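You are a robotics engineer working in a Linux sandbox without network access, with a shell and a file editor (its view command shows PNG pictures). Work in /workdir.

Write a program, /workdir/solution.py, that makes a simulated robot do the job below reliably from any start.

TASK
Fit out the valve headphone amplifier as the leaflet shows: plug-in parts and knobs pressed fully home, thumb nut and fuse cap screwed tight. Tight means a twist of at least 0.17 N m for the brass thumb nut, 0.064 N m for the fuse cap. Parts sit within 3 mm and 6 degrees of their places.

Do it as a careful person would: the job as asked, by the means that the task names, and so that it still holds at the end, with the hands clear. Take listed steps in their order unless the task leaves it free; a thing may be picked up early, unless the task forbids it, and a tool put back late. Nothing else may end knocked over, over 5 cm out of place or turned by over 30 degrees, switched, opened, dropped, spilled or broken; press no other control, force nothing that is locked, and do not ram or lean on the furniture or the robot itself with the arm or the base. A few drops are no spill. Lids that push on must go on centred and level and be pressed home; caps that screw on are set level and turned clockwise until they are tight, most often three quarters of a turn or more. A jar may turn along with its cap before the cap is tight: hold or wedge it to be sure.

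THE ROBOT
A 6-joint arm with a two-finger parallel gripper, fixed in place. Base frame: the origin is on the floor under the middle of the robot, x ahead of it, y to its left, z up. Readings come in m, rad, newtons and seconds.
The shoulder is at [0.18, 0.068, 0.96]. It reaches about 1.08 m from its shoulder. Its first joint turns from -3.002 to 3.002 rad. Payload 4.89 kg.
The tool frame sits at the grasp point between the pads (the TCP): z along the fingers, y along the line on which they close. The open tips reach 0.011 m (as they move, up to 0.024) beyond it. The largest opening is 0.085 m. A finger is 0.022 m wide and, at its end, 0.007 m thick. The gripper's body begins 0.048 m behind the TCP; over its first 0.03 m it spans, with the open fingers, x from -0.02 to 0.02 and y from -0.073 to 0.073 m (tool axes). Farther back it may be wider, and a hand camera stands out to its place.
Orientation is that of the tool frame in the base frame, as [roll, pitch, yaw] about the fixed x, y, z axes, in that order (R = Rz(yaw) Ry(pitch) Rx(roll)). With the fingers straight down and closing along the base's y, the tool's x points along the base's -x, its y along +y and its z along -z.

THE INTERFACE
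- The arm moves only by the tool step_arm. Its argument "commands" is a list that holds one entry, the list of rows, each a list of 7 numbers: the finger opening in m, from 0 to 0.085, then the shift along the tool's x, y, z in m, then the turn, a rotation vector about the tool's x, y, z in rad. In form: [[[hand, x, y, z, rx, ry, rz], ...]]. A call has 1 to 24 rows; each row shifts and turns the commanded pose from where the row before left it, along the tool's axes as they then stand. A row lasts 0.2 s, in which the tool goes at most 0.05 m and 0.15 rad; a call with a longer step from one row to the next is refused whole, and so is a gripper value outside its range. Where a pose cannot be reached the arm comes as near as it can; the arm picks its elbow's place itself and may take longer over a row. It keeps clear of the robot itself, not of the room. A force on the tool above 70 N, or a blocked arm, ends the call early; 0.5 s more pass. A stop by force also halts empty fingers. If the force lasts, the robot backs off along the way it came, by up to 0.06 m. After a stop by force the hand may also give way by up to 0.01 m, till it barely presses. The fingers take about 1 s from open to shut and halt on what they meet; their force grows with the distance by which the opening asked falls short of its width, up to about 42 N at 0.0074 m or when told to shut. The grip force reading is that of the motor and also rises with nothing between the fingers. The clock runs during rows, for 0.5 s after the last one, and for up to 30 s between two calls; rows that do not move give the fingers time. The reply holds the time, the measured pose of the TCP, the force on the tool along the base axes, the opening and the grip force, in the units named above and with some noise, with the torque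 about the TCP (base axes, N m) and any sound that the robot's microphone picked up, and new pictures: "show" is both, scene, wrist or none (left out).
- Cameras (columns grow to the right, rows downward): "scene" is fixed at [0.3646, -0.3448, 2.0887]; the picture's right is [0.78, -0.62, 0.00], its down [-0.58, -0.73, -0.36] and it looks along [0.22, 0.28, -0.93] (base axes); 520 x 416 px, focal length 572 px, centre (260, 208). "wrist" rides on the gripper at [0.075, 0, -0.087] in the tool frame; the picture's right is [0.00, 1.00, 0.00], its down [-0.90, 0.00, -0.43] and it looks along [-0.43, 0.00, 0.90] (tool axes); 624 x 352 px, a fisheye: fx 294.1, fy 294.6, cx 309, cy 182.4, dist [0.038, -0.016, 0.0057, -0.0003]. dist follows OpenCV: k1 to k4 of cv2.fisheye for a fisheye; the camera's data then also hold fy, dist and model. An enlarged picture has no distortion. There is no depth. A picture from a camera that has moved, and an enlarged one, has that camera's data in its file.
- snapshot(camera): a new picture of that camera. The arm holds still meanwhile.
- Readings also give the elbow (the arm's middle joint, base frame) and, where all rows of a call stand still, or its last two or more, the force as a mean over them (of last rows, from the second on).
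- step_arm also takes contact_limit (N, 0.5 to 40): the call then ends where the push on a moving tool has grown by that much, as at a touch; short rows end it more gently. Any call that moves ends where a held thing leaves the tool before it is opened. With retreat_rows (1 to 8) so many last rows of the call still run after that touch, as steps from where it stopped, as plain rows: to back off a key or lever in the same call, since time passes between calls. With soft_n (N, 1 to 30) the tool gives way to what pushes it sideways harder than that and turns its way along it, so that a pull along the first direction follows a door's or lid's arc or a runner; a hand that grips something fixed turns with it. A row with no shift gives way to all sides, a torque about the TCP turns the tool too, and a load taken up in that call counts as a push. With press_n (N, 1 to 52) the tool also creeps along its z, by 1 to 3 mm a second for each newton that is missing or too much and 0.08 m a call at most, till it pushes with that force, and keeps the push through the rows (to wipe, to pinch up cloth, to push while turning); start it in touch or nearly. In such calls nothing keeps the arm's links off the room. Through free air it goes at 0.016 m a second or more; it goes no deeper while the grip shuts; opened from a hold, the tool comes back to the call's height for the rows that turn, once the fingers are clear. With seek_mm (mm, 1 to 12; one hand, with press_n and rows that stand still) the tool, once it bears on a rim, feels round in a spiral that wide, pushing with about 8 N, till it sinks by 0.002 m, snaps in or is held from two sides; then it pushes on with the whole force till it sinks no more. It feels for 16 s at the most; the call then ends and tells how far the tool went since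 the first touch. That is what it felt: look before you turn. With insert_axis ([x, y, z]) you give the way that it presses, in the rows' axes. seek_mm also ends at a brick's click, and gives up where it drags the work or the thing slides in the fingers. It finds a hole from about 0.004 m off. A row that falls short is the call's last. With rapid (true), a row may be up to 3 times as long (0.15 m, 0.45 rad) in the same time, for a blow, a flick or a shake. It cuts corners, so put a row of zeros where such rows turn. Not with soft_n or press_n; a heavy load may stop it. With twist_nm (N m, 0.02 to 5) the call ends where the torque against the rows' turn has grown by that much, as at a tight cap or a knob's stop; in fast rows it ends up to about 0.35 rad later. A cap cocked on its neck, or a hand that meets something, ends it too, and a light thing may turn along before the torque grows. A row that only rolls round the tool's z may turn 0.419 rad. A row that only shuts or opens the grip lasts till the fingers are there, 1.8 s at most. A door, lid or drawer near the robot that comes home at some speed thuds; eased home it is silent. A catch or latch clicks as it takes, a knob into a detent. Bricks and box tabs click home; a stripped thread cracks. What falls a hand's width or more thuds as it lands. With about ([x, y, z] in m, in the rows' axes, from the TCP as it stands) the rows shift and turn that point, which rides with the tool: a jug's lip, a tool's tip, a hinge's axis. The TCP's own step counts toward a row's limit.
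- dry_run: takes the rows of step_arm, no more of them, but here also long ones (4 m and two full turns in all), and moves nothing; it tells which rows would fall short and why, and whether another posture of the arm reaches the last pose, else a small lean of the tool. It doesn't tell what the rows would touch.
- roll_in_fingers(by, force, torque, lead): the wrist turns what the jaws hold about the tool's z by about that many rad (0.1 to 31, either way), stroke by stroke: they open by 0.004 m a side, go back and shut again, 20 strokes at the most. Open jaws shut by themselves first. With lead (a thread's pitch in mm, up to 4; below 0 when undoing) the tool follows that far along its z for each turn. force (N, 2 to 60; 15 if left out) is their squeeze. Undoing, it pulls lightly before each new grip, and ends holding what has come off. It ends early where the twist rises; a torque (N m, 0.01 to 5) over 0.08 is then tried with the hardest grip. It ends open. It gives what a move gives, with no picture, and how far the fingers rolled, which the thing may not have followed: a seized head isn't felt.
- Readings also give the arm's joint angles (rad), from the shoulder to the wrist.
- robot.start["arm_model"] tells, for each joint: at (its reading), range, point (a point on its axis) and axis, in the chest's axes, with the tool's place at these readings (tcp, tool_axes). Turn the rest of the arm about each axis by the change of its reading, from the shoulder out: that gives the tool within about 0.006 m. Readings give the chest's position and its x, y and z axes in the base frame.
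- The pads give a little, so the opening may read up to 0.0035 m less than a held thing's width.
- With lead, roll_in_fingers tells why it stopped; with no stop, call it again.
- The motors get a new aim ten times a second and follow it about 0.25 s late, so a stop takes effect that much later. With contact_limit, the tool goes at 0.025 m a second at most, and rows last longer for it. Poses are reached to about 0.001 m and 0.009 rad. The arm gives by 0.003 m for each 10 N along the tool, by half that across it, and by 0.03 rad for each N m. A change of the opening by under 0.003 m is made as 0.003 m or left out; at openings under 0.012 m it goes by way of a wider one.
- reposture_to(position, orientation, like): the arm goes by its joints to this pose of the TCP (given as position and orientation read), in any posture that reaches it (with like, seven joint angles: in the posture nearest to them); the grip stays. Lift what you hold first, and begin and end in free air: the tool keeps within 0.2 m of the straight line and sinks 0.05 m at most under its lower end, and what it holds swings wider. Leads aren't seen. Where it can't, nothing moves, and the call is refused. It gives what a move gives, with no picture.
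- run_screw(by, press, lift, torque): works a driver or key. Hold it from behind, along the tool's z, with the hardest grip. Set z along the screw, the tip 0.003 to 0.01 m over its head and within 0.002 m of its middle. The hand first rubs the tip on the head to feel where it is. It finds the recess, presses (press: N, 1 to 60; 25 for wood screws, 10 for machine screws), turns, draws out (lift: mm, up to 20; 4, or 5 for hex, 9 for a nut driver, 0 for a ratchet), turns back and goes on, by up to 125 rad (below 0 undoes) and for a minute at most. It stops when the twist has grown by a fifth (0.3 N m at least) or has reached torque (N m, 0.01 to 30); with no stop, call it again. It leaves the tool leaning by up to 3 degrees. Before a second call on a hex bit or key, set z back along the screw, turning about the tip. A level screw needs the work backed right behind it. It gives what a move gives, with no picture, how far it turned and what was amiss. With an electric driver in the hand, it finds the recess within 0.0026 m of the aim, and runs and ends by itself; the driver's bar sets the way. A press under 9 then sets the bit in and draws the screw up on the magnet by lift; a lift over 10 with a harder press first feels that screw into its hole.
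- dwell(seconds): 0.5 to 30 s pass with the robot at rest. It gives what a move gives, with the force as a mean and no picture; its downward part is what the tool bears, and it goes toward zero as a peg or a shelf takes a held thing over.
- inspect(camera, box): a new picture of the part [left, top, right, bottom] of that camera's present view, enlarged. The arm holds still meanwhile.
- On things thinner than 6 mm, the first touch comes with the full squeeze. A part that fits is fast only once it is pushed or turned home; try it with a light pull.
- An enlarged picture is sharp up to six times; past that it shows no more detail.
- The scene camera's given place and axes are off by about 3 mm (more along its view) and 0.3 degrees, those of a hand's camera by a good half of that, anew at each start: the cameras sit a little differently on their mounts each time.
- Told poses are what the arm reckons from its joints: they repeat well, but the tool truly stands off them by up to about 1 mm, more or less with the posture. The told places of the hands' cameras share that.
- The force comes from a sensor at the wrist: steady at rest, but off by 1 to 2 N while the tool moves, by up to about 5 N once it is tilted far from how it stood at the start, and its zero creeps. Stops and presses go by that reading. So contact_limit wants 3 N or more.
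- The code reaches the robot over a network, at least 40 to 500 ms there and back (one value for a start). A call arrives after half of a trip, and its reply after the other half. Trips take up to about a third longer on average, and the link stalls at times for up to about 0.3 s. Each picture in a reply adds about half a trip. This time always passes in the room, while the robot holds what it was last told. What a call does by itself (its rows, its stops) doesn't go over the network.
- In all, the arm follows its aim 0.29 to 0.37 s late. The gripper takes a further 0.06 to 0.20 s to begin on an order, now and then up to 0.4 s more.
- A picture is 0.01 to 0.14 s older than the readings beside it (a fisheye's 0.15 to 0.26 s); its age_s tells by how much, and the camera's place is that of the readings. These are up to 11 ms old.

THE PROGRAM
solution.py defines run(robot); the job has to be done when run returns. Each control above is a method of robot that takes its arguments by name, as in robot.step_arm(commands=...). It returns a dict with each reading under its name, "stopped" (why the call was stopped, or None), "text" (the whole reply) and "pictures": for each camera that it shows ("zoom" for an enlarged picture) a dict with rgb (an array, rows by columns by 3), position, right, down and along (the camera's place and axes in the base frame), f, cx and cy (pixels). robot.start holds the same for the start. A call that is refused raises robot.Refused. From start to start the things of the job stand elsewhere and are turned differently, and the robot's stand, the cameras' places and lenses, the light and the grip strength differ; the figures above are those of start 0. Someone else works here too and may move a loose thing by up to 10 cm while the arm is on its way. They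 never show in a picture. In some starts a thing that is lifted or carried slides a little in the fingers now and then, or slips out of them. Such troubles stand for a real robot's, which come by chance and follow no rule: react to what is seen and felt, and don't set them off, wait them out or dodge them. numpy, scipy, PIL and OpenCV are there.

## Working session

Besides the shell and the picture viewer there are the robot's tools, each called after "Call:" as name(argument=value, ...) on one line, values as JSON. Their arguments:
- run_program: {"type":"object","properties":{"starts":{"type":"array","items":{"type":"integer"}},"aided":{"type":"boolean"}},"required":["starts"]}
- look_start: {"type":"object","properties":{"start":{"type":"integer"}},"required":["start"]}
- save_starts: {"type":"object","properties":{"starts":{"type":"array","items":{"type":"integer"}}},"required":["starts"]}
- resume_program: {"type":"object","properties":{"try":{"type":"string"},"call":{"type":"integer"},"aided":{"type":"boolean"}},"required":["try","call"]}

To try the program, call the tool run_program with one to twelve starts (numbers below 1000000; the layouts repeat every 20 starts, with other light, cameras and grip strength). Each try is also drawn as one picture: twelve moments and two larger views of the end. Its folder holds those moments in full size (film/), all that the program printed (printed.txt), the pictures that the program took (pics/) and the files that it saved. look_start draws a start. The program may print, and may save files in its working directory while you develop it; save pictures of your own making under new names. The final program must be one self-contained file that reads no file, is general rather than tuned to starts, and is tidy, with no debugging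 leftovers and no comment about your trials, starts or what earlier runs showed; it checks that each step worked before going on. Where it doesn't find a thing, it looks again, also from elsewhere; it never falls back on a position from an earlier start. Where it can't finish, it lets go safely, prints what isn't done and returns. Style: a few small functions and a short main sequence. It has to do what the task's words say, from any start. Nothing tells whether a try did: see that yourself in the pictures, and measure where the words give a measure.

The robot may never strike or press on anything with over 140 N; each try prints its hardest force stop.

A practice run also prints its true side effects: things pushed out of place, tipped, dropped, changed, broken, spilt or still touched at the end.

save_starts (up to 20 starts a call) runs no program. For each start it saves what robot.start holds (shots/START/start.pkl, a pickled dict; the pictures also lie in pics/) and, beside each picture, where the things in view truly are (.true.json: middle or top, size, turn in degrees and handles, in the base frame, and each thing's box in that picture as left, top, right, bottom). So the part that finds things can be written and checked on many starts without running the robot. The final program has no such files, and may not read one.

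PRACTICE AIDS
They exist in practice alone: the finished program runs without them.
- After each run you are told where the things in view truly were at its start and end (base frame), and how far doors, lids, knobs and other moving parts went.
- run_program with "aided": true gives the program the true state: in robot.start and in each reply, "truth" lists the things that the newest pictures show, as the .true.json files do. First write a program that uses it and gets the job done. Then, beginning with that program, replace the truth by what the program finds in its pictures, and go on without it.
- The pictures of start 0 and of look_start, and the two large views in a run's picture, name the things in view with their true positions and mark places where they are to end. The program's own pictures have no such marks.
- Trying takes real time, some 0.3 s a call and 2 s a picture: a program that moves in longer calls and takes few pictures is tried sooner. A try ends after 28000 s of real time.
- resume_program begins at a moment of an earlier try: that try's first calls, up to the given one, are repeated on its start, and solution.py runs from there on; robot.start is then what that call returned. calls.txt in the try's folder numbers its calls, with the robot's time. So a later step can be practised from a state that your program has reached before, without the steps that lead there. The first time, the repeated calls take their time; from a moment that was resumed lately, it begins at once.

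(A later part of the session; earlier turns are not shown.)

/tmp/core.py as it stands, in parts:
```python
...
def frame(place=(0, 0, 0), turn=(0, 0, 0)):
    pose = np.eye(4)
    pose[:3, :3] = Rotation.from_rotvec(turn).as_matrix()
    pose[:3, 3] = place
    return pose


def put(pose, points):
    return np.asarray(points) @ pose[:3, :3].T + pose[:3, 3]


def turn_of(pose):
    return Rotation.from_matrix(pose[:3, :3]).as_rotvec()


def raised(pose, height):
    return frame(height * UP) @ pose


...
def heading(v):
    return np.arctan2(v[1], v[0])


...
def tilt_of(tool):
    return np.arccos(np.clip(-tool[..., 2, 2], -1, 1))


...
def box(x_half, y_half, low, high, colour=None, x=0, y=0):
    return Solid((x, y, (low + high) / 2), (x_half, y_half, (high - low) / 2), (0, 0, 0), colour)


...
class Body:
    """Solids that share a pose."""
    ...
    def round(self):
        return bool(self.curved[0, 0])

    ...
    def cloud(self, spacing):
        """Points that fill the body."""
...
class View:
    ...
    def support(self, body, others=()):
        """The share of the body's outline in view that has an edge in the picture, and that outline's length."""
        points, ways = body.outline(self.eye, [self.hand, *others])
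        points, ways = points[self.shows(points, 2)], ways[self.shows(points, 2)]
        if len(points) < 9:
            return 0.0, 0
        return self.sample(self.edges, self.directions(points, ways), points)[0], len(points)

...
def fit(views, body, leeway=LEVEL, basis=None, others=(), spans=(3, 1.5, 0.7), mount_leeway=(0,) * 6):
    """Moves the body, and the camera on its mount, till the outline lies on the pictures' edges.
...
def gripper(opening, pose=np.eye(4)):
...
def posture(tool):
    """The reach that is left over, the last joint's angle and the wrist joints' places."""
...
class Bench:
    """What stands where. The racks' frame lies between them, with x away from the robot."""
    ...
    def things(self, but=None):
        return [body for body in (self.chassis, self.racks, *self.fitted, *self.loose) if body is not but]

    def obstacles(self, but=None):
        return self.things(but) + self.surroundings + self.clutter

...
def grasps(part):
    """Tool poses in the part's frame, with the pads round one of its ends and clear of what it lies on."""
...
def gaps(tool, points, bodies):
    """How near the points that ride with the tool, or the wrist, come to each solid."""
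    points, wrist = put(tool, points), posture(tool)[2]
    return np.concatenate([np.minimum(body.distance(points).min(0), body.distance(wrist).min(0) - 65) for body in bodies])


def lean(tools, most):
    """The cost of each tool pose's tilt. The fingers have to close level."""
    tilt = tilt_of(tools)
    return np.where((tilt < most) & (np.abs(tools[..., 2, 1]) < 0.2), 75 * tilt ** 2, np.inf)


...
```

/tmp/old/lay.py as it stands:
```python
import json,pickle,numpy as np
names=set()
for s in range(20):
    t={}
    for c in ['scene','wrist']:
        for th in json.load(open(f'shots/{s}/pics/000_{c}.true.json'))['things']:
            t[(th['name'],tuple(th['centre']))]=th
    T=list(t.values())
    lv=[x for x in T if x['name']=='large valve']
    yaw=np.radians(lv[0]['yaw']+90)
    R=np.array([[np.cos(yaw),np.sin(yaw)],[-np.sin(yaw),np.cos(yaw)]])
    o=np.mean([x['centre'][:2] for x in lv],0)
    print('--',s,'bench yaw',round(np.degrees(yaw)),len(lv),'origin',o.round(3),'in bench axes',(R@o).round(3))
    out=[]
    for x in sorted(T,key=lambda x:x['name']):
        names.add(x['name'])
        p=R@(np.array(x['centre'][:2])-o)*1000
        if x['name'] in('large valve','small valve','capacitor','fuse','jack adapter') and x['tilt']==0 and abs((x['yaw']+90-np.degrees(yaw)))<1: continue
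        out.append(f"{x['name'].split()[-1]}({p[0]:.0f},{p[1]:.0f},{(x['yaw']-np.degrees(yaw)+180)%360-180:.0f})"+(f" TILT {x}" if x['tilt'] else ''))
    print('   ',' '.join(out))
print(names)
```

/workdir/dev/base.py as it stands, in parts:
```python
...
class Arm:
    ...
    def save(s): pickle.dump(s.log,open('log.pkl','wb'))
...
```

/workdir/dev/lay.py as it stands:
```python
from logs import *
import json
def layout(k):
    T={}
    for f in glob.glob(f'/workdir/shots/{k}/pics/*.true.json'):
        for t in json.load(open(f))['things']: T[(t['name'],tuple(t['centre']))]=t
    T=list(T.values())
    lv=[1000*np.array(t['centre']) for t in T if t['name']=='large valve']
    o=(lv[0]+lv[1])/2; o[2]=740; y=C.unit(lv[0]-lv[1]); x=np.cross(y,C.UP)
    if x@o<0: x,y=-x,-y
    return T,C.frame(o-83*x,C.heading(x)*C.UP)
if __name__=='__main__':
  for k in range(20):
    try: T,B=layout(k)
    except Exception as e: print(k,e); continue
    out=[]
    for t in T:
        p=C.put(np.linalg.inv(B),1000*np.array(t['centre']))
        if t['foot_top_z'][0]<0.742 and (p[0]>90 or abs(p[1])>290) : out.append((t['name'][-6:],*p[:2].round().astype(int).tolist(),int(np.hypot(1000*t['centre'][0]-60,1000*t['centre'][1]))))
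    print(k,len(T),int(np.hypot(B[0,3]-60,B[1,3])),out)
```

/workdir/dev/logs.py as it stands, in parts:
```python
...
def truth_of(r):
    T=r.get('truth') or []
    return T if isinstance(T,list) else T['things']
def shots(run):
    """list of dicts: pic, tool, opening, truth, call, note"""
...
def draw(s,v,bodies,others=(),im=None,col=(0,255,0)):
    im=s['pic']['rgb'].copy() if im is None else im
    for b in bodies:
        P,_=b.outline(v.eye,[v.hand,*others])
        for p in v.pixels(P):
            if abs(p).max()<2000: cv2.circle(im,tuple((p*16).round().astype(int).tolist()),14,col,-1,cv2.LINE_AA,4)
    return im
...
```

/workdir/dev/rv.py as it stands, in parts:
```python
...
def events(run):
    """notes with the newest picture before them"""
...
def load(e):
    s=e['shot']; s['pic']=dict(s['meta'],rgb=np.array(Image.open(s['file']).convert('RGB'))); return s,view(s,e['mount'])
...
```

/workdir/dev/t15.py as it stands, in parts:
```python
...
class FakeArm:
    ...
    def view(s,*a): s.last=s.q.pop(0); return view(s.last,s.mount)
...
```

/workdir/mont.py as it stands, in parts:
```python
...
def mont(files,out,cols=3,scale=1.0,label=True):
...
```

View /workdir/runs/019_start134/film.png

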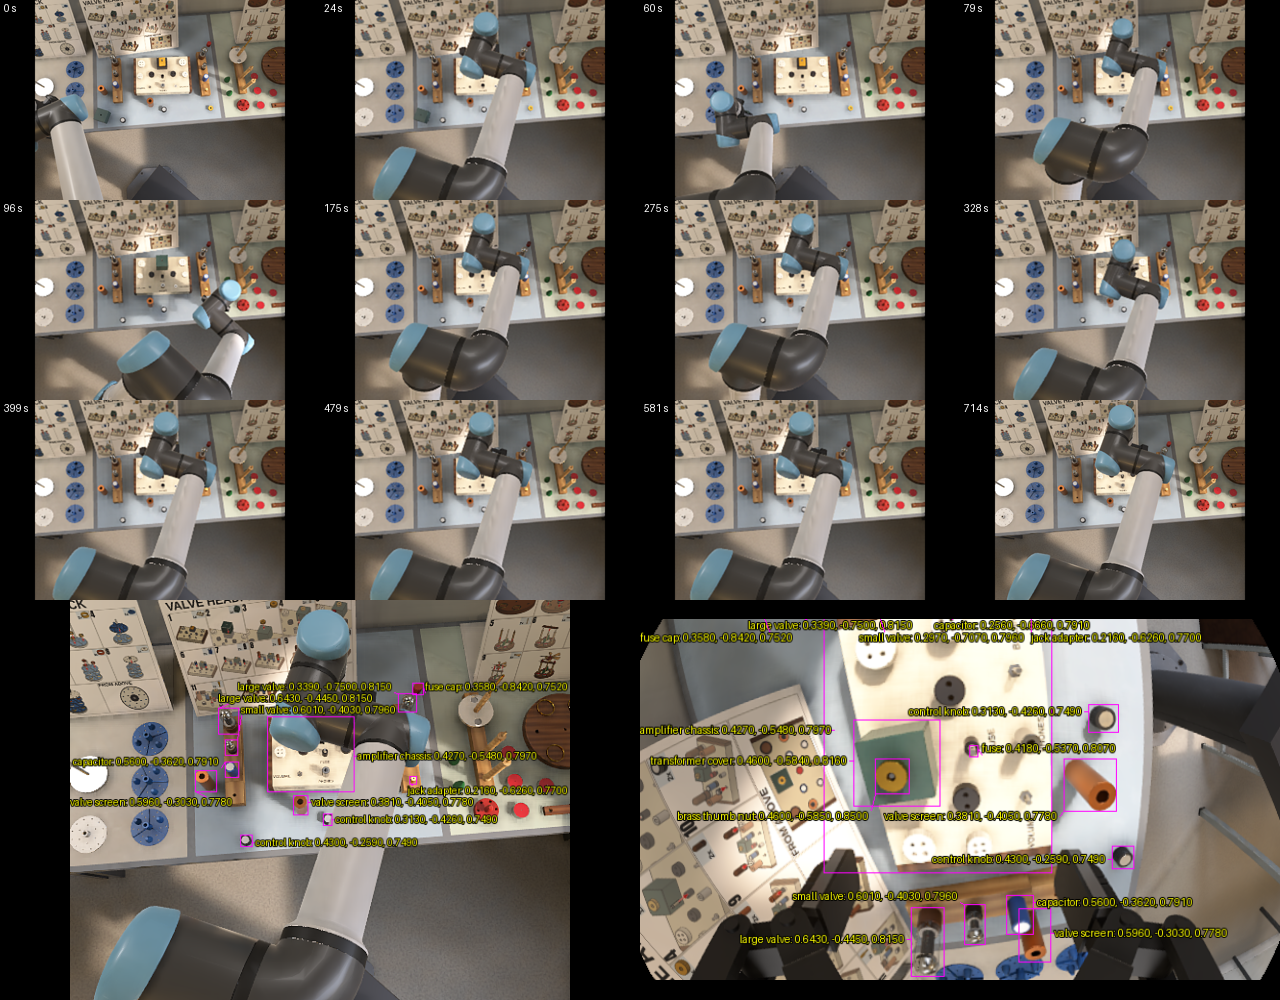

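```bash
cd /workdir/dev; cat logs.py; cat t20.py; cat t15.py; cat t14.py; cat base.py
```

```text
import pickle,glob,sys,numpy as np,cv2
sys.path.insert(0,'/workdir'); from mont import mont
from PIL import Image
from scipy.spatial.transform import Rotation
np.set_printoptions(precision=2,suppress=True,linewidth=200)
def tool_of(r):
    T=np.eye(4); T[:3,:3]=Rotation.from_euler('xyz',r['orientation']).as_matrix(); T[:3,3]=1000*np.array(r['position']); return T
def truth_of(r):
    T=r.get('truth') or []
    return T if isinstance(T,list) else T['things']
def shots(run):
    """list of dicts: pic, tool, opening, truth, call, note"""
    d=f'/workdir/runs/{run}'; log=pickle.load(open(d+'/log.pkl','rb')); files=sorted(glob.glob(d+'/pics/*zoom.png'),key=lambda f:int(f.split('/')[-1].split('_')[0])); out=[]; k=0; call=-1
    for name,kw,r in log:
        if name=='note':
            if out: out[-1].setdefault('notes',[]).append((kw,r))
            continue
        call+=1
        if 'position' in r: last=r
        if 'zoom' in r['pictures']:
            p=dict(r['pictures']['zoom']); p['rgb']=np.array(Image.open(files[k]).convert('RGB')); 
            out.append(dict(pic=p,tool=tool_of(last),opening=1000*last['grip_width'],truth=truth_of(r),call=call,file=files[k],t=last['t'])); k+=1
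    return out
def old(run):
    out=[]
    for t,e in pickle.load(open(f'/workdir/runs/{run}/log.pkl','rb')):
        if 'pic' in e and 'dist' not in e['pic']:
            T=np.eye(4); T[:3,:3]=e['R']; T[:3,3]=e['p']*1000
            out.append(dict(pic=e['pic'],tool=T,opening=1000*e['w'],truth=e.get('truth'),tag=t))
    return out
sys.path.insert(0,'/tmp')
import core as C
NAMES={'brass thumb nut':'thumb nut','control knob':'knob'}
KIND={k.name:k for k in C.LEAFLET}
def view(s,mount=None): return C.View(s['pic'],s['tool'],C.CAMERA if mount is None else mount,s['opening'])
def body_of(t):
    n=NAMES.get(t['name'],t['name']); c=1000*np.array(t['centre'])
    if n=='amplifier chassis': return C.Body(C.CHASSIS,C.frame([c[0],c[1],740],np.radians(t['yaw'])*C.UP))
    if n not in KIND or t['tilt']>5: return None
    b=C.Body(KIND[n].solids,np.eye(4),KIND[n]); mid=((b.centre+b.half)[:,2].max()+(b.centre-b.half)[:,2].min())/2
    return b.at(C.frame(c-mid*C.UP,np.radians(t['yaw'])*C.UP))
def draw(s,v,bodies,others=(),im=None,col=(0,255,0)):
    im=s['pic']['rgb'].copy() if im is None else im
    for b in bodies:
        P,_=b.outline(v.eye,[v.hand,*others])
        for p in v.pixels(P):
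            if abs(p).max()<2000: cv2.circle(im,tuple((p*16).round().astype(int).tolist()),14,col,-1,cv2.LINE_AA,4)
    return im
RUNS10=[f'010_start{k}' for k in (20,21,22,23,25,26,27,28,30,31,33,35)]
from t15 import *
import time
run='015_start51'
a=FakeArm(run); t=time.time()
C.Bench.hunt=lambda s,k,v: print(k.name,[(round(float(x[0]),2),x[1].middle.round(),x[2]) for x in sorted(s.leads(k,v),key=lambda x:-x[0])[:4]])
b=C.Bench(a); print(time.time()-t,[(n[1]['name'],round(float(n[1]['score']),2)) for n in C.LOG.n if n[0]=='found'])
for k in C.LEAFLET:
    m,f=C.next_move(b,k); print(k.name,round(m.cost),f,round(np.degrees(C.heading(m.grasp[:3,1]))),end='; ')
from logs import *
from lay import layout
class L:
    def note(s,tag,**kw): s.n.append((tag,kw))
C.LOG=L(); C.LOG.n=[]
class FakeArm:
    def __init__(s,run):
        s.q=shots(run); s.mount=C.CAMERA
        s.robot=type('r',(),{'start':pickle.load(open(f'/workdir/runs/{run}/log.pkl','rb'))[0][2]})
    def view(s,*a): s.last=s.q.pop(0); return view(s.last,s.mount)
def rack_err(run,racks):
    T,B=layout(int(run.split('start')[1])%20); out=[]
    for r,y in zip(racks,(215,-215)):
        D=np.linalg.inv(B@C.frame((0,y,0)))@r.pose; out+=[*D[:2,3],np.degrees(C.turn_of(D)[2])]
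    return np.array(out)
def one(run):
    cv2.setNumThreads(1)
    a=FakeArm(run); S=list(a.q); b=C.Bench.__new__(C.Bench); b.arm=a; b.fitted=[]; b.loose=[]
    ov,b.chassis,*b.racks=C.find_furniture(a); e0=rack_err(run,b.racks); r0=list(b.racks)
    b.pose=np.eye(4); views=b.look_round(0); e1=rack_err(run,b.racks)
    return run,e0,e1,cv2.resize(draw(S[0],ov,b.racks,im=draw(S[0],ov,r0),col=(255,0,0))[80:400],None,fx=1,fy=1)
if __name__=='__main__':
    from multiprocessing import Pool
    runs=[r.split('/')[2] for r in sorted(glob.glob('../runs/01[345]*/log.pkl'))]; ims=[]
    with Pool(2) as p:
        for run,e0,e1,im in p.imap(one,runs):
            print(run,e0.round(1),e1.round(1))
            if run in('015_start79','013_start46'): ims.append(im)
    mont(ims,'/tmp/m.png',2)
from t13 import *
def chain(b,kind):
    out=[]
    for n in range(5):
        try: m,final=C.next_move(b,kind)
        except C.Trouble as t: return out+['FAIL'],None
        t1,t2=(np.degrees(np.arccos(min(1,-(p@m.grasp)[2,2]))) for p in(m.part.pose,m.target))
        out.append('c%.0f %.0f/%.0f'%(m.cost,t1,t2)); b.loose.remove(m.part)
        if final: return out,m.part.at(m.target)
        b.loose.append(m.part.at(m.target))
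    return out+['LOOP'],None
def one(k):
    b=bench_of(k); out=[]; t0=time.time(); rng=np.random.default_rng(k); mode=sys.argv[1]
    for kind in C.LEAFLET:
        P=C.Body(kind.solids,np.eye(4),kind)
        for n,place in enumerate(kind.places):
            home=b.homes(kind)[0]; mine=[p for p in b.loose if p.kind is kind]
            if not mine:
                if kind.name=='capacitor' and hasattr(b,'lying'): spot=C.frame((*(1000*np.array(b.lying['centre'][:2])),774))
                else: b.fitted.append(P.at(home)); continue
                keep=list(b.loose)
                for y in range(0,360,45):
                    b.loose=keep+[P.at(spot@C.frame(turn=np.radians(y)*C.UP)@C.on_its_side(P)@C.frame(turn=rng.normal(0,.2)*C.UP))]
                    if mode=='n': out.append('\n   lying y%d '%y+' > '.join(chain(b,kind)[0]))
                b.loose=keep; b.fitted.append(P.at(home)); continue
            if mode=='d' and n==len(kind.places)-1 and rng.random()<0.5:
                keep=list(b.loose); rest=[p for p in keep if p is not mine[0]]; b.loose=rest
                for _ in range(200):
                    xy=mine[0].place+rng.random()*(home[:3,3]-mine[0].place)+rng.normal(0,30,3)
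                    deck=b.chassis.distance(np.array([[*xy[:2],780]]))[0,0]==0
                    ways=C.ways_to_rest(P,C.frame((*xy[:2],790 if deck else 740),rng.random()*6*C.UP),90)
                    w=ways[rng.integers(len(ways))]
                    if kind.slot and not w.lying: continue
                    if w.lying and w.round: w=w.at(w.pose@C.frame(turn=rng.random()*6*C.UP))
                    if min(o.distance(w.cloud(5)+0.5*C.UP).min() for o in b.obstacles())>0: break
                b.loose=rest+[w]; r=chain(b,kind)[0]
                out.append('\n   %s %s %s: '%(kind.name,'deck' if deck else 'table','lying' if w.lying else 'up' if w.upright else 'inv')+' > '.join(r)); b.loose=keep
            r,p=chain(b,kind)
            if mode=='n' and (len(r)>1 or p is None or int(r[0].split()[0][1:])>60): out.append(kind.name+' '+' > '.join(r)+' |')
            b.fitted.append(P.at(home))
    return '%d %.0fs '%(k,time.time()-t0)+' '.join(out)
if __name__=='__main__':
  with Pool(2) as p:
    for r in p.imap(one,range(int(sys.argv[2]))): print(r)
import numpy as np, pickle, time
from scipy.spatial.transform import Rotation as Rot
np.set_printoptions(precision=4,suppress=True,linewidth=200)
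def rz(a): return Rot.from_rotvec([0,0,a]).as_matrix()
def down(yaw,tilt=0): return rz(yaw)@Rot.from_rotvec([0,-tilt,0]).as_matrix()@np.diag([-1.,1,-1])
class Arm:
    def __init__(s,robot):
        s.robot=robot; s.log=[]; s.take(robot.start); s.hand=s.r['grip_width']; s.hand=min(s.hand,0.085); s.truth={}
    def take(s,r,tag=''):
        s.r=r; s.p=np.array(r['position']); s.R=Rot.from_euler('xyz',r['orientation']).as_matrix()
        s.log.append((tag,r)); return r
    def rows(s,p,R,hand,step=0.045,turn=0.14,n=None):
        rv=Rot.from_matrix(s.R.T@R).as_rotvec(); d=np.asarray(p)-s.p
        n=n or max(1,int(np.ceil(max(np.linalg.norm(d)/step,np.linalg.norm(rv)/turn))))
        out=[];Rk=s.R
        for k in range(n):
            out.append([hand,*(Rk.T@d/n),*(rv/n)]); Rk=Rk@Rot.from_rotvec(rv/n).as_matrix()
        return [[float(v) for v in r] for r in out]
    def go(s,p=None,R=None,hand=None,step=0.045,turn=0.14,still=1,tag='go',n=None,**kw):
        p=s.p if p is None else np.asarray(p,float); R=s.R if R is None else R
        if hand is not None: s.hand=hand
        while True:
            rows=s.rows(p,R,s.hand,step,turn,n)
            last=len(rows)+still<=24
            rows=(rows+[[s.hand,0,0,0,0,0,0]]*still) if last else rows[:20]
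            r=s.take(s.robot.step_arm(commands=[rows],**kw),tag)
            if last or r['stopped']: break
        print(f"{tag}: t={r['t']} p={s.p} err={(s.p-p)*1000} aerr={Rot.from_matrix(s.R@R.T).as_rotvec()} F={r['wrist_force']} M={r['moment']} w={r['grip_width']} g={r['grip_force']} stop={r['stopped']}")
        return r
    def say(s): print('   TEXT',s.r['text'].replace('\n',' | '))
    def look(s,cam='wrist',box=None,tag=''):
        r=s.robot.inspect(camera=cam,box=box) if box is not None else s.robot.snapshot(camera=cam)
        pic=r['pictures']['zoom' if box is not None else cam]
        s.log.append((tag,dict(pic=pic,p=s.p,R=s.R,truth=r.get('truth'),w=s.r['grip_width'],keys=list(r))))
        return r
    def save(s): pickle.dump(s.log,open('log.pkl','wb'))
def things(r,name):
    t=r['truth']
    if isinstance(t,dict): t=t.get('things',sum([v['things'] if isinstance(v,dict) else v for v in t.values() if isinstance(v,(dict,list))],[]))
    return [x for x in t if x['name']==name]
CAM=np.array([0.075,0,-0.087])
def fish(pic,P):
    q=np.array([pic['right'],pic['down'],pic['along']])@(np.asarray(P)-pic['position'])
    if 'dist' not in pic: return np.array([pic['cx']+pic['f']*q[0]/q[2],pic['cy']+pic['f']*q[1]/q[2]]),q[2]
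    r=np.hypot(q[0],q[1]); th=np.arctan2(r,q[2]); k=pic['dist']
    d=th*(1+k[0]*th**2+k[1]*th**4+k[2]*th**6+k[3]*th**8)
    return np.array([pic['cx']+pic['f']*d*q[0]/r,pic['cy']+pic['fy']*d*q[1]/r]),np.linalg.norm(q)
def zoom(a,P,half,tag=''):
    t=0.4449; A=np.array([[0,1,0],[-np.cos(t),0,-np.sin(t)],[-np.sin(t),0,np.cos(t)]])@a.R.T
    w=dict(right=A[0],down=A[1],along=A[2],position=a.p+a.R@CAM,f=294.1,fy=294.6,cx=309,cy=182.4,dist=[0.038,-0.016,0.0057,-0.0003])
    c,d=fish(w,P); h=half/d*w['f']
    box=[max(0,c[0]-h),max(0,c[1]-h),min(624,c[0]+h),min(352,c[1]+h)]
    try: return a.look(box=[int(round(b)) for b in box],tag=tag)
    except Exception as e: print('zoom failed',box,e)
def aim(P,yaw,tilt,dist,off=0.15):
    """tool pose whose camera looks at P from dist; P is off rad above the picture's middle"""
    R=down(yaw,tilt); ang=0.444-off
    return np.asarray(P)-R@(CAM+dist*np.array([-np.sin(ang),0,np.cos(ang)])),R
def tip(w): return np.interp(w,[0,0.012,0.03,0.042,0.056,0.07,0.085],[0.0243,0.0243,0.0236,0.0225,0.0202,0.0165,0.011])
def short(a):
    t=[l for l in a.r['text'].split('\n') if not l.startswith(('chest','elbow','joint','orientation'))]
    print('   >>',' | '.join(t), )
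def still(a,n,tag='still',**kw):
    a.take(a.robot.step_arm(commands=[[[a.hand,0,0,0,0,0,0]]*n],**kw),tag); print(tag,kw); short(a)
def tr(a,name,P,half=0.04):
    r=zoom(a,P,half,name)
    if r and 'truth' in r: print('   TRUTH',[(x['name'],x['centre'],x['yaw'],x['tilt'],x['foot_top_z']) for x in r['truth'] if x['name'] in(name,'amplifier chassis')])
def pick(a,name,xy,tipz,yaw,w,high=0.95):
    R=down(yaw); z=tipz+tip(w)
    a.go([a.p[0],a.p[1],high],tag='up')
    a.go([*xy,high],R,hand=min(0.085,w+0.016),tag='over '+name)
    a.go([*xy,z+0.02],still=2,tag='near'); a.go([*xy,z],R,still=2,tag='at')
    a.hand=0.0; still(a,3,'shut')
    a.go([*xy,z+0.04],step=0.01,tag='lift'); tr(a,name,a.p+[0,0,-0.025]); a.go([*xy,high],tag='lift')
def hover(a,name,xy,z,yaw,high=0.95):
    R=down(yaw)
    a.go([*xy,high],R,tag='carry'); a.go([*xy,z+0.01],R,still=2,tag='hover'); tr(a,name,a.p+[0,0,-0.035]);a.go([*xy,z],R,still=3,tag='hover')
def leave(a,name,w):
    P=a.p+[0,0,-0.025]
    a.hand=w+0.012; still(a,3,'open'); a.go(a.p+[0,0,0.05],step=0.02,tag='away'); tr(a,name,P)
```

```bash
cd /workdir/dev; python3 sm.py 019_start135:148:224 | cut -c1-1200; python3 sm.py 019_start133 | cut -c1-220
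```

```text
019_start135

     exam capacitor 0.81 tilt0 T(0,-0,-1/0)
148 captor p 0 see 0.90 d0 T(0,-0,-1/0) hand 0.87>0.87 y-0.0 z0.0 T(-0,-0,-0/0) ch 0.86 0.1,0.1,-0.2 g12.1 g12.1 +12.1/-1 +12.1/-3 +12.0/-3 +12.0/-2 +12.0/0 +12.0/-3 +12.0/-2 +12.0/0 +12.1/-2 +12.1/-3 +12.1/-3 +12.1/-4 +12.1/-3 +12.1/-4 +12.1/-2 +11.9/-4 +11.9/-2 +11.9/-4 +11.9/0 +11.9/-3 +11.9/-2 +11.9/-2 +11.9/-4 +11.9/-5 +11.9/-2 +11.9/-4 +11.9/-3 +11.9/-4 +11.9/-3 +11.9/-3 +11.9/-2 +11.9/-3 | 0.87 z-0.1 g12.1 g12.0 -12.0/0 -12.0/2 -12.0/2 -12.0/0 -12.0/0 -12.0/0 -12.0/2 -12.0/2 -12.0/0 -12.0/0 -12.0/2 -12.0/0 -12.0/2 -12.0/0 -10.4/-13 -10.1/-11 -5.8/-15 seat 1.0,-0.4,-0.1 snap done 0.82>0.89 dz1.2
223 smalve p 0
019_start133

     exam capacitor 0.58 tilt90 T(1,0,-1/90)
 25 traver p 0 see 0.90 d1 T(1,-0,-0/0) hand 0.85>0.89 y-0.0 z-0.5 T(1,-0,0/0) ch 0.88 -0.4,-0.1,-0.1 g0.4 seat 0.2,0.1,0.3  done 0.87>0.89 dz0.1
 42 thunut p 0 see 0.86 d1 T(2,0,0/0) hand 0.78>0.85 y-0.0 z-0.5 T(0,-1,0/1) ch 0.91 0.2,-0.0,-0.0 g6.1 seat 0.1,-0.1,6.1  done 0.83>0.81 dz0.1
 61 fususe p 7 see 0.82 d0 T(1,-0,0/0) hand 0.73>0.81 y-0.0 z-0.6 T(1,-0,0/0) ch 0.85 0.0,0.1,0.0 g0.6 seat 0.4,-0.1,0.6  done 0.67>0.78 dz1.1
 77 fuscap p 0 see 0.88 d1 T(1,-0,0/0) hand 0.80>0.83 y0.0 z-0.1 T(0,-0,1/0) ch 0.87 0.0,-0.1,0.0 g4.0 seat 0.1,-0.1,4.0  done 0.82>0.83 dz-0.4
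 94 captor p 0 see 0.90 d0 T(0,-1,-0/0) hand 0.84>0.86 y-0.0 z-0.5 T(0,-0,-1/0) ch 0.84 0.2,-0.1,0.0 g6.6 g4.9 seat 0.0,0.1,0.1 snap done 0.92>0.93 dz0.0
113 captor p60 see 0.90 d1 T(0,1,-1/90) hand 0.85>0.90 y0.3 z0.9 T(0,0,-2/1) ch 0.86 0.7,-0.5,-0.0 g9.0 g4.4 seat 0.2,0.0,-0.8 snap done 0.91>0.92 dz1.0
133 smalve p 0 see 0.88 d1 T(0,-1,-1/0) hand 0.73>0.85 y0.0 z1.6 T(1,-0,-3/0) ch 0.86 -0.6,0.5,-0.1 g9.5 g5.1 seat 0.3,0.1,0.2 snap done 0.85>0.85 dz-0.6
152 smalve p 0 see 0.87 d0 T(0,-1,-1/0) hand 0.78>0.82 y0.0 z-0.9 T(1,-1,-1/0) ch 0.85 -0.2,0.3,0.0 g9.9 g5.5 seat 0.1,0.1,0.7 snap done 0.82>0.84 dz0.6
171 valeen p 0 see 0.89 d2 T(1,-1,0/0) hand 0.66>0.91 y0.0 z2.1 T(0,-1,-2/0) ch 0.88 0.0,-0.2,0.2 g0.4 seat -0.4,0.4,0.5  done 0.69>0.88 dz0.7 !!it is not to be reached !!it is not to be reached !!it is not to be reached
```

```bash
cd /workdir/dev; cat lay.py; cat t13.py; cat > t24.py <<'E'
from t15 import *
import time
run=sys.argv[1]; name=sys.argv[2]
a=FakeArm(run); S=list(a.q)
C.Bench.hunt=lambda s,k,v: None
b=C.Bench(a); B=np.linalg.inv(b.racks.pose)
print([(n[1]['name'],round(float(n[1]['score']),2)) for n in C.LOG.n if n[0]=='found'])
print('stand',(B@b.surroundings[0].pose)[:3,3],'racks',b.racks.place, 'clutter',[C.put(B,c.place)[:2].round().tolist() for c in b.clutter][:40])
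T=[t for t in truth_of(a.robot.start) if 'leaflet' in t['name']] or [t for s in S for t in s['truth'] if 'leaflet' in t['name']]
print(T[0], C.put(B,1000*np.array(T[0]['centre'])))
for p in b.loose:
    if p.kind.name==name:
        print('part',C.put(B,p.place)); hand=C.gripper(p.kind.grip+C.SLACK).cloud(10); res=[]
        for g in C.grasps(p):
            t=p.pose@g
            if C.lean(t,C.MOST_TILT)>1e9: continue
            sp,roll,_=C.posture(C.raised(t,50)); obs=b.obstacles(but=p)
            bad=[(k,round(C.gaps(t,hand,[o]).min())) for k,o in enumerate(obs) if C.gaps(t,hand,[o]).min()<=0]
            res.append((len(bad)+(sp<0),round(np.degrees(C.tilt_of(t))),round(np.degrees(C.heading((B@t)[:3,1]))),round(sp),round(roll,1),bad))
        for r in sorted(res,key=lambda r:r[:2])[:14]: print(r)
        print(len(b.things(but=p)))
im=draw(S[0],view(S[0],a.mount),[C.Body(C.SHEET,b.surroundings[0].pose),b.chassis,b.racks]); Image.fromarray(im).save('/tmp/o_%s.png'%run)
E
python3 t24.py 019_start134 'fuse cap' & python3 t24.py 019_start133 'valve screen' > /tmp/x; wait; cat /tmp/x; python3 -c "
from logs import *
mont([np.array(Image.open('/tmp/o_019_start%d.png'%k)) for k in (134,133)],'/tmp/m.png',2)"
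```

```text
from logs import *
import json
def layout(k):
    T={}
    for f in glob.glob(f'/workdir/shots/{k}/pics/*.true.json'):
        for t in json.load(open(f))['things']: T[(t['name'],tuple(t['centre']))]=t
    T=list(T.values())
    lv=[1000*np.array(t['centre']) for t in T if t['name']=='large valve']
    o=(lv[0]+lv[1])/2; o[2]=740; y=C.unit(lv[0]-lv[1]); x=np.cross(y,C.UP)
    if x@o<0: x,y=-x,-y
    return T,C.frame(o-83*x,C.heading(x)*C.UP)
if __name__=='__main__':
  for k in range(20):
    try: T,B=layout(k)
    except Exception as e: print(k,e); continue
    out=[]
    for t in T:
        p=C.put(np.linalg.inv(B),1000*np.array(t['centre']))
        if t['foot_top_z'][0]<0.742 and (p[0]>90 or abs(p[1])>290) : out.append((t['name'][-6:],*p[:2].round().astype(int).tolist(),int(np.hypot(1000*t['centre'][0]-60,1000*t['centre'][1]))))
    print(k,len(T),int(np.hypot(B[0,3]-60,B[1,3])),out)
from logs import *
from lay import layout
import time
from multiprocessing import Pool
def bench_of(k):
    T,B=layout(k); b=C.Bench.__new__(C.Bench); b.pose=B; b.fitted=[]; b.clutter=[C.Body([C.can(14,0,60)],B@C.frame((x,-330,0))) for x in(-112,-42)]
    bodies=[x for x in map(body_of,T) if x is not None]
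    b.chassis=[x for x in bodies if x.kind is None][0]; b.loose=[x for x in bodies if x.kind]
    for p in b.loose:
        if p.kind.turns==24: p.pose[:3,:3]=B[:3,:3]
    for t in T:
        if t['name']=='capacitor' and t['tilt']>80: b.lying=t
    b.racks=[C.Body(C.RACK,B@C.frame((0,y,0))) for y in(215,-215)]
    b.surroundings=[C.Body(C.STAND,B@C.frame((145,-80 if k in(6,12,13,16) else 40 if k==14 else 0,5),(0,-np.pi/3,0))),C.Body(C.SURROUNDINGS,B)]
    return b
def gap(tool,op,bodies):
    P=C.put(tool,C.gripper(op).cloud(3)); return min(b.distance(P).min() for b in bodies)
def one(k):
    b=bench_of(k); out=[]; t0=time.time()
    for kind in C.LEAFLET:
        for place in kind.places:
            target=b.chassis.pose@C.frame(place)
            plans=[C.plan(b,p,target,[0] if kind.thread else C.PITCHES) for p in b.loose if p.kind is kind]
            if not plans: b.fitted.append(C.Body(kind.solids,target,kind)); continue
            pl=min(plans,key=lambda p:p.cost)
            if pl.grasp is None: out.append(kind.name+' NONE')
            else:
                obs=C.near(b.things(pl.part)+b.clutter+b.surroundings[:1],pl.part.place,250); o2=C.near(b.obstacles(pl.part),target[:3,3],250)
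                g1,g2=gap(pl.part.pose@pl.grasp,kind.grip+12,obs),gap(pl.target@pl.grasp,kind.grip+12,o2); pitch=np.degrees(np.arccos(-pl.grasp[2,2]))
                if min(g1,g2)<5 or pitch>10 or pl.cost>100: out.append('%s c%.0f p%.0f g%.0f/%.0f'%(kind.name[:3]+kind.name[-1],pl.cost,pitch,g1,g2))
            b.loose.remove(pl.part); b.fitted.append(pl.part.at(target))
    return '%d %.0fs '%(k,time.time()-t0)+' | '.join(out)
if __name__=='__main__':
  with Pool(2) as p:
    for r in p.imap(one,range(20)): print(r)
[('transformer cover', 0.73), ('valve screen', 0.84), ('valve screen', 0.64), ('large valve', 0.77), ('large valve', 0.73), ('knob', 0.87), ('knob', 0.81), ('thumb nut', 0.76), ('capacitor', 0.82), ('capacitor', 0.69), ('fuse cap', 0.85), ('small valve', 0.81), ('small valve', 0.8), ('jack adapter', 0.83), ('fuse', 0.69)]
stand [120.03 -40.55   5.  ] racks [ 432.05 -539.26  740.  ] clutter [[-138.0, 385.0], [-144.0, 390.0], [-133.0, 390.0], [169.0, 267.0], [62.0, 386.0], [56.0, 392.0], [-36.0, -340.0], [-41.0, -334.0], [-47.0, -329.0], [-53.0, -323.0], [-30.0, -334.0], [-36.0, -329.0], [-41.0, -323.0], [-47.0, -317.0], [27.0, -379.0], [21.0, -374.0], [-30.0, -323.0], [-36.0, -317.0], [32.0, -374.0], [128.0, -379.0], [123.0, -374.0], [-197.0, -377.0], [-186.0, -377.0], [-192.0, -372.0], [-197.0, -366.0], [-175.0, -377.0], [-180.0, -372.0], [-186.0, -366.0], [-192.0, -360.0], [-163.0, -377.0], [-169.0, -372.0], [-175.0, -366.0], [-180.0, -360.0], [-186.0, -355.0], [-152.0, -377.0], [-158.0, -372.0], [-163.0, -366.0], [-169.0, -360.0], [-175.0, -355.0], [-158.0, -360.0]]
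[('transformer cover', 0.68), ('valve screen', 0.88), ('valve screen', 0.83), ('large valve', 0.78), ('large valve', 0.74), ('knob', 0.87), ('knob', 0.85), ('thumb nut', 0.87), ('capacitor', 0.88), ('capacitor', 0.09), ('fuse cap', 0.86), ('small valve', 0.81), ('small valve', 0.8), ('jack adapter', 0.87), ('fuse', 0.67)]
stand [144.4   21.35   5.  ] racks [573.39 468.65 740.  ] clutter [[-171.0, 379.0], [-143.0, 385.0], [-137.0, 390.0], [57.0, 386.0], [62.0, 392.0], [90.0, 386.0], [-35.0, 183.0], [-23.0, 183.0], [-52.0, -322.0], [-47.0, -316.0], [-47.0, -327.0], [-41.0, -322.0], [-35.0, -316.0], [-41.0, -333.0], [-35.0, -327.0], [-30.0, -322.0], [-35.0, -339.0], [21.0, -373.0], [27.0, -378.0], [32.0, -373.0], [117.0, -379.0], [123.0, -373.0], [-198.0, -367.0], [-192.0, -362.0], [-187.0, -356.0], [-198.0, -378.0], [-192.0, -373.0], [-187.0, -367.0], [-181.0, -362.0], [-175.0, -356.0], [-187.0, -379.0], [-181.0, -373.0], [-175.0, -367.0], [-170.0, -362.0], [-164.0, -356.0], [-124.0, -316.0], [-176.0, -379.0], [-170.0, -373.0], [-164.0, -367.0], [-158.0, -362.0]]Traceback (most recent call last):
  File "/workdir/dev/t24.py", line 10, in <module>
    print(T[0], C.put(B,1000*np.array(T[0]['centre'])))
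          ~^^^
IndexError: list index out of range
Traceback (most recent call last):
  File "/workdir/dev/t24.py", line 10, in <module>
    print(T[0], C.put(B,1000*np.array(T[0]['centre'])))
          ~^^^
IndexError: list index out of range
Traceback (most recent call last):
  File "<string>", line 3, in <module>
    mont([np.array(Image.open('/tmp/o_019_start%d.png'%k)) for k in (134,133)],'/tmp/m.png',2)
                   ~~~~~~~~~~^^^^^^^^^^^^^^^^^^^^^^^^^^^^
FileNotFoundError: [Errno 2] No such file or directory: '/tmp/o_019_start134.png'
```

View /tmp/m.png

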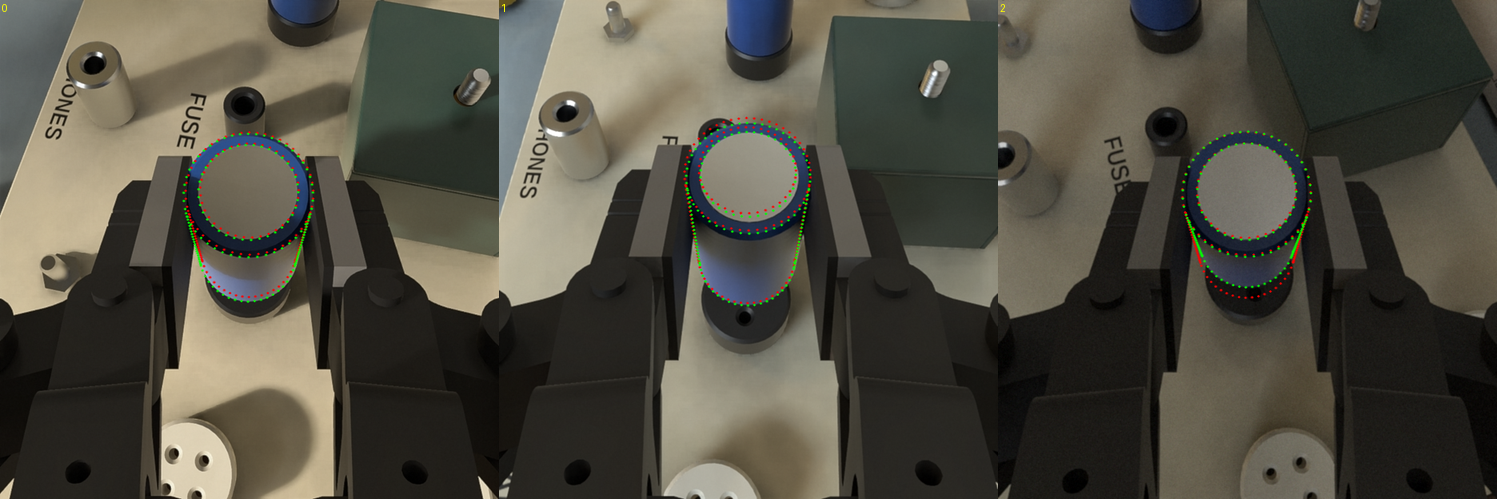

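```bash
cd /workdir/dev; sed -i '/leaflet/d; /^print(T\[0\]/d; s/, .clutter.,\[C.put(B,c.place).*$/)/' t24.py
python3 t24.py 019_start134 'fuse cap' & python3 t24.py 019_start133 'valve screen' > /tmp/x; wait; cat /tmp/x; python3 -c "
from logs import *
mont([np.array(Image.open('/tmp/o_019_start%d.png'%k)) for k in (134,133)],'/tmp/m.png',2)"; grep -h -A12 leaflet /workdir/shots/0/pics/*.true.json | head -40 | tr -d ' \n' | cut -c1-900
```

```text
[('transformer cover', 0.73), ('valve screen', 0.84), ('valve screen', 0.64), ('large valve', 0.77), ('large valve', 0.73), ('knob', 0.87), ('knob', 0.81), ('thumb nut', 0.76), ('capacitor', 0.82), ('capacitor', 0.69), ('fuse cap', 0.85), ('small valve', 0.81), ('small valve', 0.8), ('jack adapter', 0.83), ('fuse', 0.69)]
stand [120.03 -40.55   5.  ] racks [ 432.05 -539.26  740.  ]
part [ 161.13 -267.      0.  ]
(np.int64(1), 0, 90, 27, np.float64(-0.6), [(16, 0)])
(np.int64(1), 0, 105, 27, np.float64(-0.9), [(16, 0)])
(np.int64(1), 0, 120, 27, np.float64(-1.1), [(16, 0)])
(np.int64(1), 0, 135, 27, np.float64(-1.4), [(16, 0)])
(np.int64(1), 0, 150, 27, np.float64(-1.6), [(16, 0)])
(np.int64(1), 0, 165, 27, np.float64(-1.9), [(16, 0)])
(np.int64(1), 0, 180, 27, np.float64(-2.2), [(16, 0)])
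(np.int64(1), 0, -165, 27, np.float64(-2.4), [(16, 0)])
(np.int64(1), 0, -150, 27, np.float64(-2.7), [(16, 0)])
(np.int64(1), 0, -135, 27, np.float64(-3.0), [(16, 0)])
(np.int64(1), 0, -120, 27, np.float64(3.1), [(16, 0)])
(np.int64(1), 0, -105, 27, np.float64(2.8), [(16, 0)])
(np.int64(1), 0, -90, 27, np.float64(2.5), [(16, 0)])
(np.int64(1), 0, -75, 27, np.float64(2.3), [(16, 0)])
16
[('transformer cover', 0.68), ('valve screen', 0.88), ('valve screen', 0.83), ('large valve', 0.78), ('large valve', 0.74), ('knob', 0.87), ('knob', 0.85), ('thumb nut', 0.87), ('capacitor', 0.88), ('capacitor', 0.09), ('fuse cap', 0.86), ('small valve', 0.81), ('small valve', 0.8), ('jack adapter', 0.87), ('fuse', 0.67)]
stand [144.4   21.35   5.  ] racks [573.39 468.65 740.  ]
part [240.97 261.54   0.  ]
(np.int64(1), 14, 90, 14, np.float64(0.1), [(15, 0)])
(np.int64(1), 14, 105, 16, np.float64(-0.2), [(15, 0)])
(np.int64(1), 14, 120, 13, np.float64(-0.4), [(15, 0)])
(np.int64(1), 14, 135, 6, np.float64(-0.7), [(15, 0)])
(np.int64(1), 14, 75, 8, np.float64(0.4), [(15, 0)])
(np.int64(1), 14, -105, 8, np.float64(-2.8), [(15, 0)])
(np.int64(1), 14, -90, 14, np.float64(-3.0), [(15, 0)])
(np.int64(1), 14, -75, 16, np.float64(3.0), [(15, 0)])
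(np.int64(1), 14, -60, 13, np.float64(2.7), [(15, 0)])
(np.int64(1), 14, -45, 6, np.float64(2.4), [(15, 0)])
(np.int64(1), 21, 90, 42, np.float64(0.1), [(15, 0)])
(np.int64(1), 21, 105, 45, np.float64(-0.2), [(15, 0)])
(np.int64(1), 21, 120, 42, np.float64(-0.4), [(15, 0)])
(np.int64(1), 21, 135, 32, np.float64(-0.7), [(15, 0)])
15
part [-176.44  113.      0.  ]
(np.int64(0), 0, 90, 384, np.float64(-0.1), [])
(np.int64(0), 0, 105, 384, np.float64(-0.4), [])
(np.int64(0), 0, 120, 384, np.float64(-0.6), [])
(np.int64(0), 0, 135, 384, np.float64(-0.9), [])
(np.int64(0), 0, 150, 384, np.float64(-1.2), [])
(np.int64(0), 0, 165, 384, np.float64(-1.4), [])
(np.int64(0), 0, 180, 384, np.float64(-1.7), [])
(np.int64(0), 0, -165, 384, np.float64(-1.9), [])
(np.int64(0), 0, -150, 384, np.float64(-2.2), [])
(np.int64(0), 0, -135, 384, np.float64(-2.5), [])
(np.int64(0), 0, -120, 384, np.float64(-2.7), [])
(np.int64(0), 0, -105, 384, np.float64(-3.0), [])
(np.int64(0), 0, -90, 384, np.float64(3.0), [])
(np.int64(0), 0, -75, 384, np.float64(2.8), [])
15
```

View /tmp/m.png

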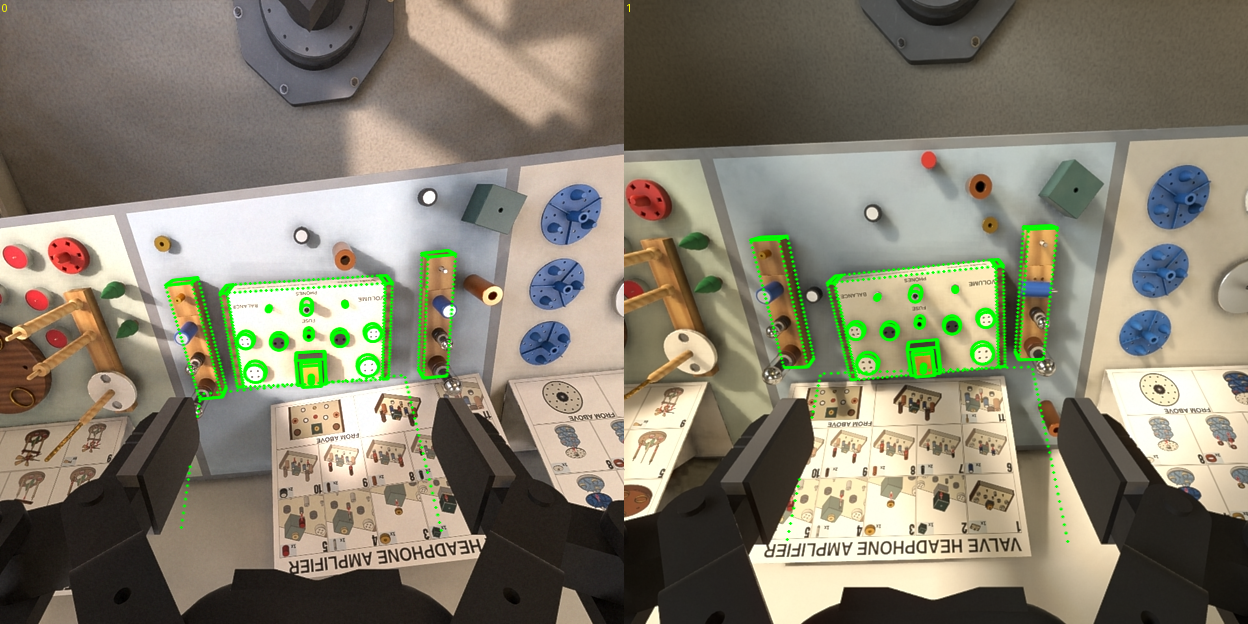

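```bash
cd /workdir/dev; cat > t25.py <<'E'
from logs import *
from lay import layout
seen={}
for f in sorted(glob.glob('../runs/*/log.pkl')):
    run=f.split('/')[2]; k=int(run.split('start')[1].split('_')[0])
    try: log=pickle.load(open(f,'rb'))
    except Exception: continue
    if len(log[0])!=3: continue
    L=[t for n,kw,r in log if n!='note' for t in truth_of(r) if 'leaflet' in t['name']]
    if not L: continue
    T,B=layout(k%20); p=C.put(np.linalg.inv(B),1000*np.array(L[0]['centre']))
    if k not in seen: seen[k]=1; print(k,k%20,p.round(),L[0]['size'],L[0]['tilt'],round(L[0]['yaw']-np.degrees(C.heading(B[:3,0]))),L[0]['foot_top_z'])
E
python3 t25.py | sort -n -k2 | head -60
```

```text
40 0 [251.  11. 133.] [0.42, 0.193, 0.265] 0 -90 [0.74, 1.005]
21 1 [258. -19. 133.] [0.42, 0.193, 0.265] 0 -90 [0.74, 1.005]
22 2 [253.  33. 133.] [0.42, 0.193, 0.265] 0 -90 [0.74, 1.005]
27 7 [252.   1. 133.] [0.42, 0.193, 0.265] 0 -90 [0.74, 1.005]
28 8 [236.   4. 133.] [0.42, 0.193, 0.265] 0 -90 [0.74, 1.005]
48 8 [236.   4. 133.] [0.42, 0.193, 0.265] 0 -90 [0.74, 1.005]
130 10 [256.  -3. 133.] [0.42, 0.193, 0.265] 0 -88 [0.74, 1.005]
30 10 [256.  -3. 133.] [0.42, 0.193, 0.265] 0 -88 [0.74, 1.005]
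70 10 [256.  -3. 133.] [0.42, 0.193, 0.265] 0 -88 [0.74, 1.005]
111 11 [253. -52. 133.] [0.42, 0.193, 0.265] 0 -89 [0.74, 1.005]
131 11 [253. -52. 133.] [0.42, 0.193, 0.265] 0 -89 [0.74, 1.005]
51 11 [253. -52. 133.] [0.42, 0.193, 0.265] 0 -89 [0.74, 1.005]
52 12 [249. -91. 133.] [0.42, 0.193, 0.265] 0 -91 [0.74, 1.005]
33 13 [260. -35. 133.] [0.42, 0.193, 0.265] 0 -90 [0.74, 1.005]
55 15 [249.  10. 133.] [0.42, 0.193, 0.265] 0 -89 [0.74, 1.005]
116 16 [231.   0. 133.] [0.42, 0.193, 0.265] 0 -89 [0.74, 1.005]
136 16 [231.   0. 133.] [0.42, 0.193, 0.265] 0 -89 [0.74, 1.005]
117 17 [244. -28. 133.] [0.42, 0.193, 0.265] 0 -92 [0.74, 1.005]
138 18 [251.   6. 133.] [0.42, 0.193, 0.265] 0 -91 [0.74, 1.005]
58 18 [251.   6. 133.] [0.42, 0.193, 0.265] 0 -91 [0.74, 1.005]
```

```bash
cd /workdir/dev; cat > t26.py <<'E'
from t15 import *
def leaf(run):
    k=int(run.split('start')[1])%20
    for f in sorted(glob.glob('../runs/01[0-9]*/log.pkl')):
        r=f.split('/')[2]
        if int(r.split('start')[1].split('_')[0])%20!=k: continue
        log=pickle.load(open(f,'rb'))
        L=[t for n,kw,r in log if n!='note' for t in truth_of(r) if 'leaflet' in t['name']]
        if L: return L[0]
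ims=[]
for run in ['019_start133','019_start136','019_start131']:
    S=shots(run); L=leaf(run); mount=[e for e in events(run) if e['tag']=='furniture'][0]['mount'] if 0 else C.CAMERA
    P=C.frame((*(1000*np.array(L['centre'][:2])),740),np.radians(L['yaw']+90)*C.UP)
    b=C.Body([C.box(148.5,210,-.1,.1,'any',148.5)],P@C.frame((-96,0,5),(0,-np.pi/3,0)))
    V=[view(s) for s in S[:9]]
    f=C.fit(V,b,(20,20,5,0,0.05,0.05),P,spans=(15,8,4,2)); D=np.linalg.inv(P)@f.pose
    print(run,D[:3,3],np.degrees(C.turn_of(D)),[('%.2f/%d'%v.support(f)) for v in V])
    ims+=[cv2.resize(draw(S[k],V[k],[f],im=draw(S[k],V[k],[b]),col=(255,0,0)),(480,480)) for k in (0,2,3,4)]
mont(ims,'/tmp/m.png',4)
E
python3 t26.py
```

```text
019_start133 [-97.51   0.92   7.44] [  0.21 -61.17   0.37] ['0.93/61', '0.00/0', '0.94/23', '0.97/31', '0.91/27', '0.00/0', '0.00/0', '0.86/33', '0.97/26']
019_start136 [-96.91  -1.11   6.24] [  0.05 -60.14   0.09] ['0.88/94', '0.00/0', '0.98/28', '0.93/29', '0.88/27', '0.00/0', '0.00/0', '0.93/33', '0.97/22']
019_start131 [-98.13  -0.46   7.76] [ -0.26 -57.12  -0.45] ['0.92/87', '0.00/0', '0.95/21', '0.96/37', '0.93/28', '0.00/0', '0.00/0', '0.85/32', '0.95/28']
```

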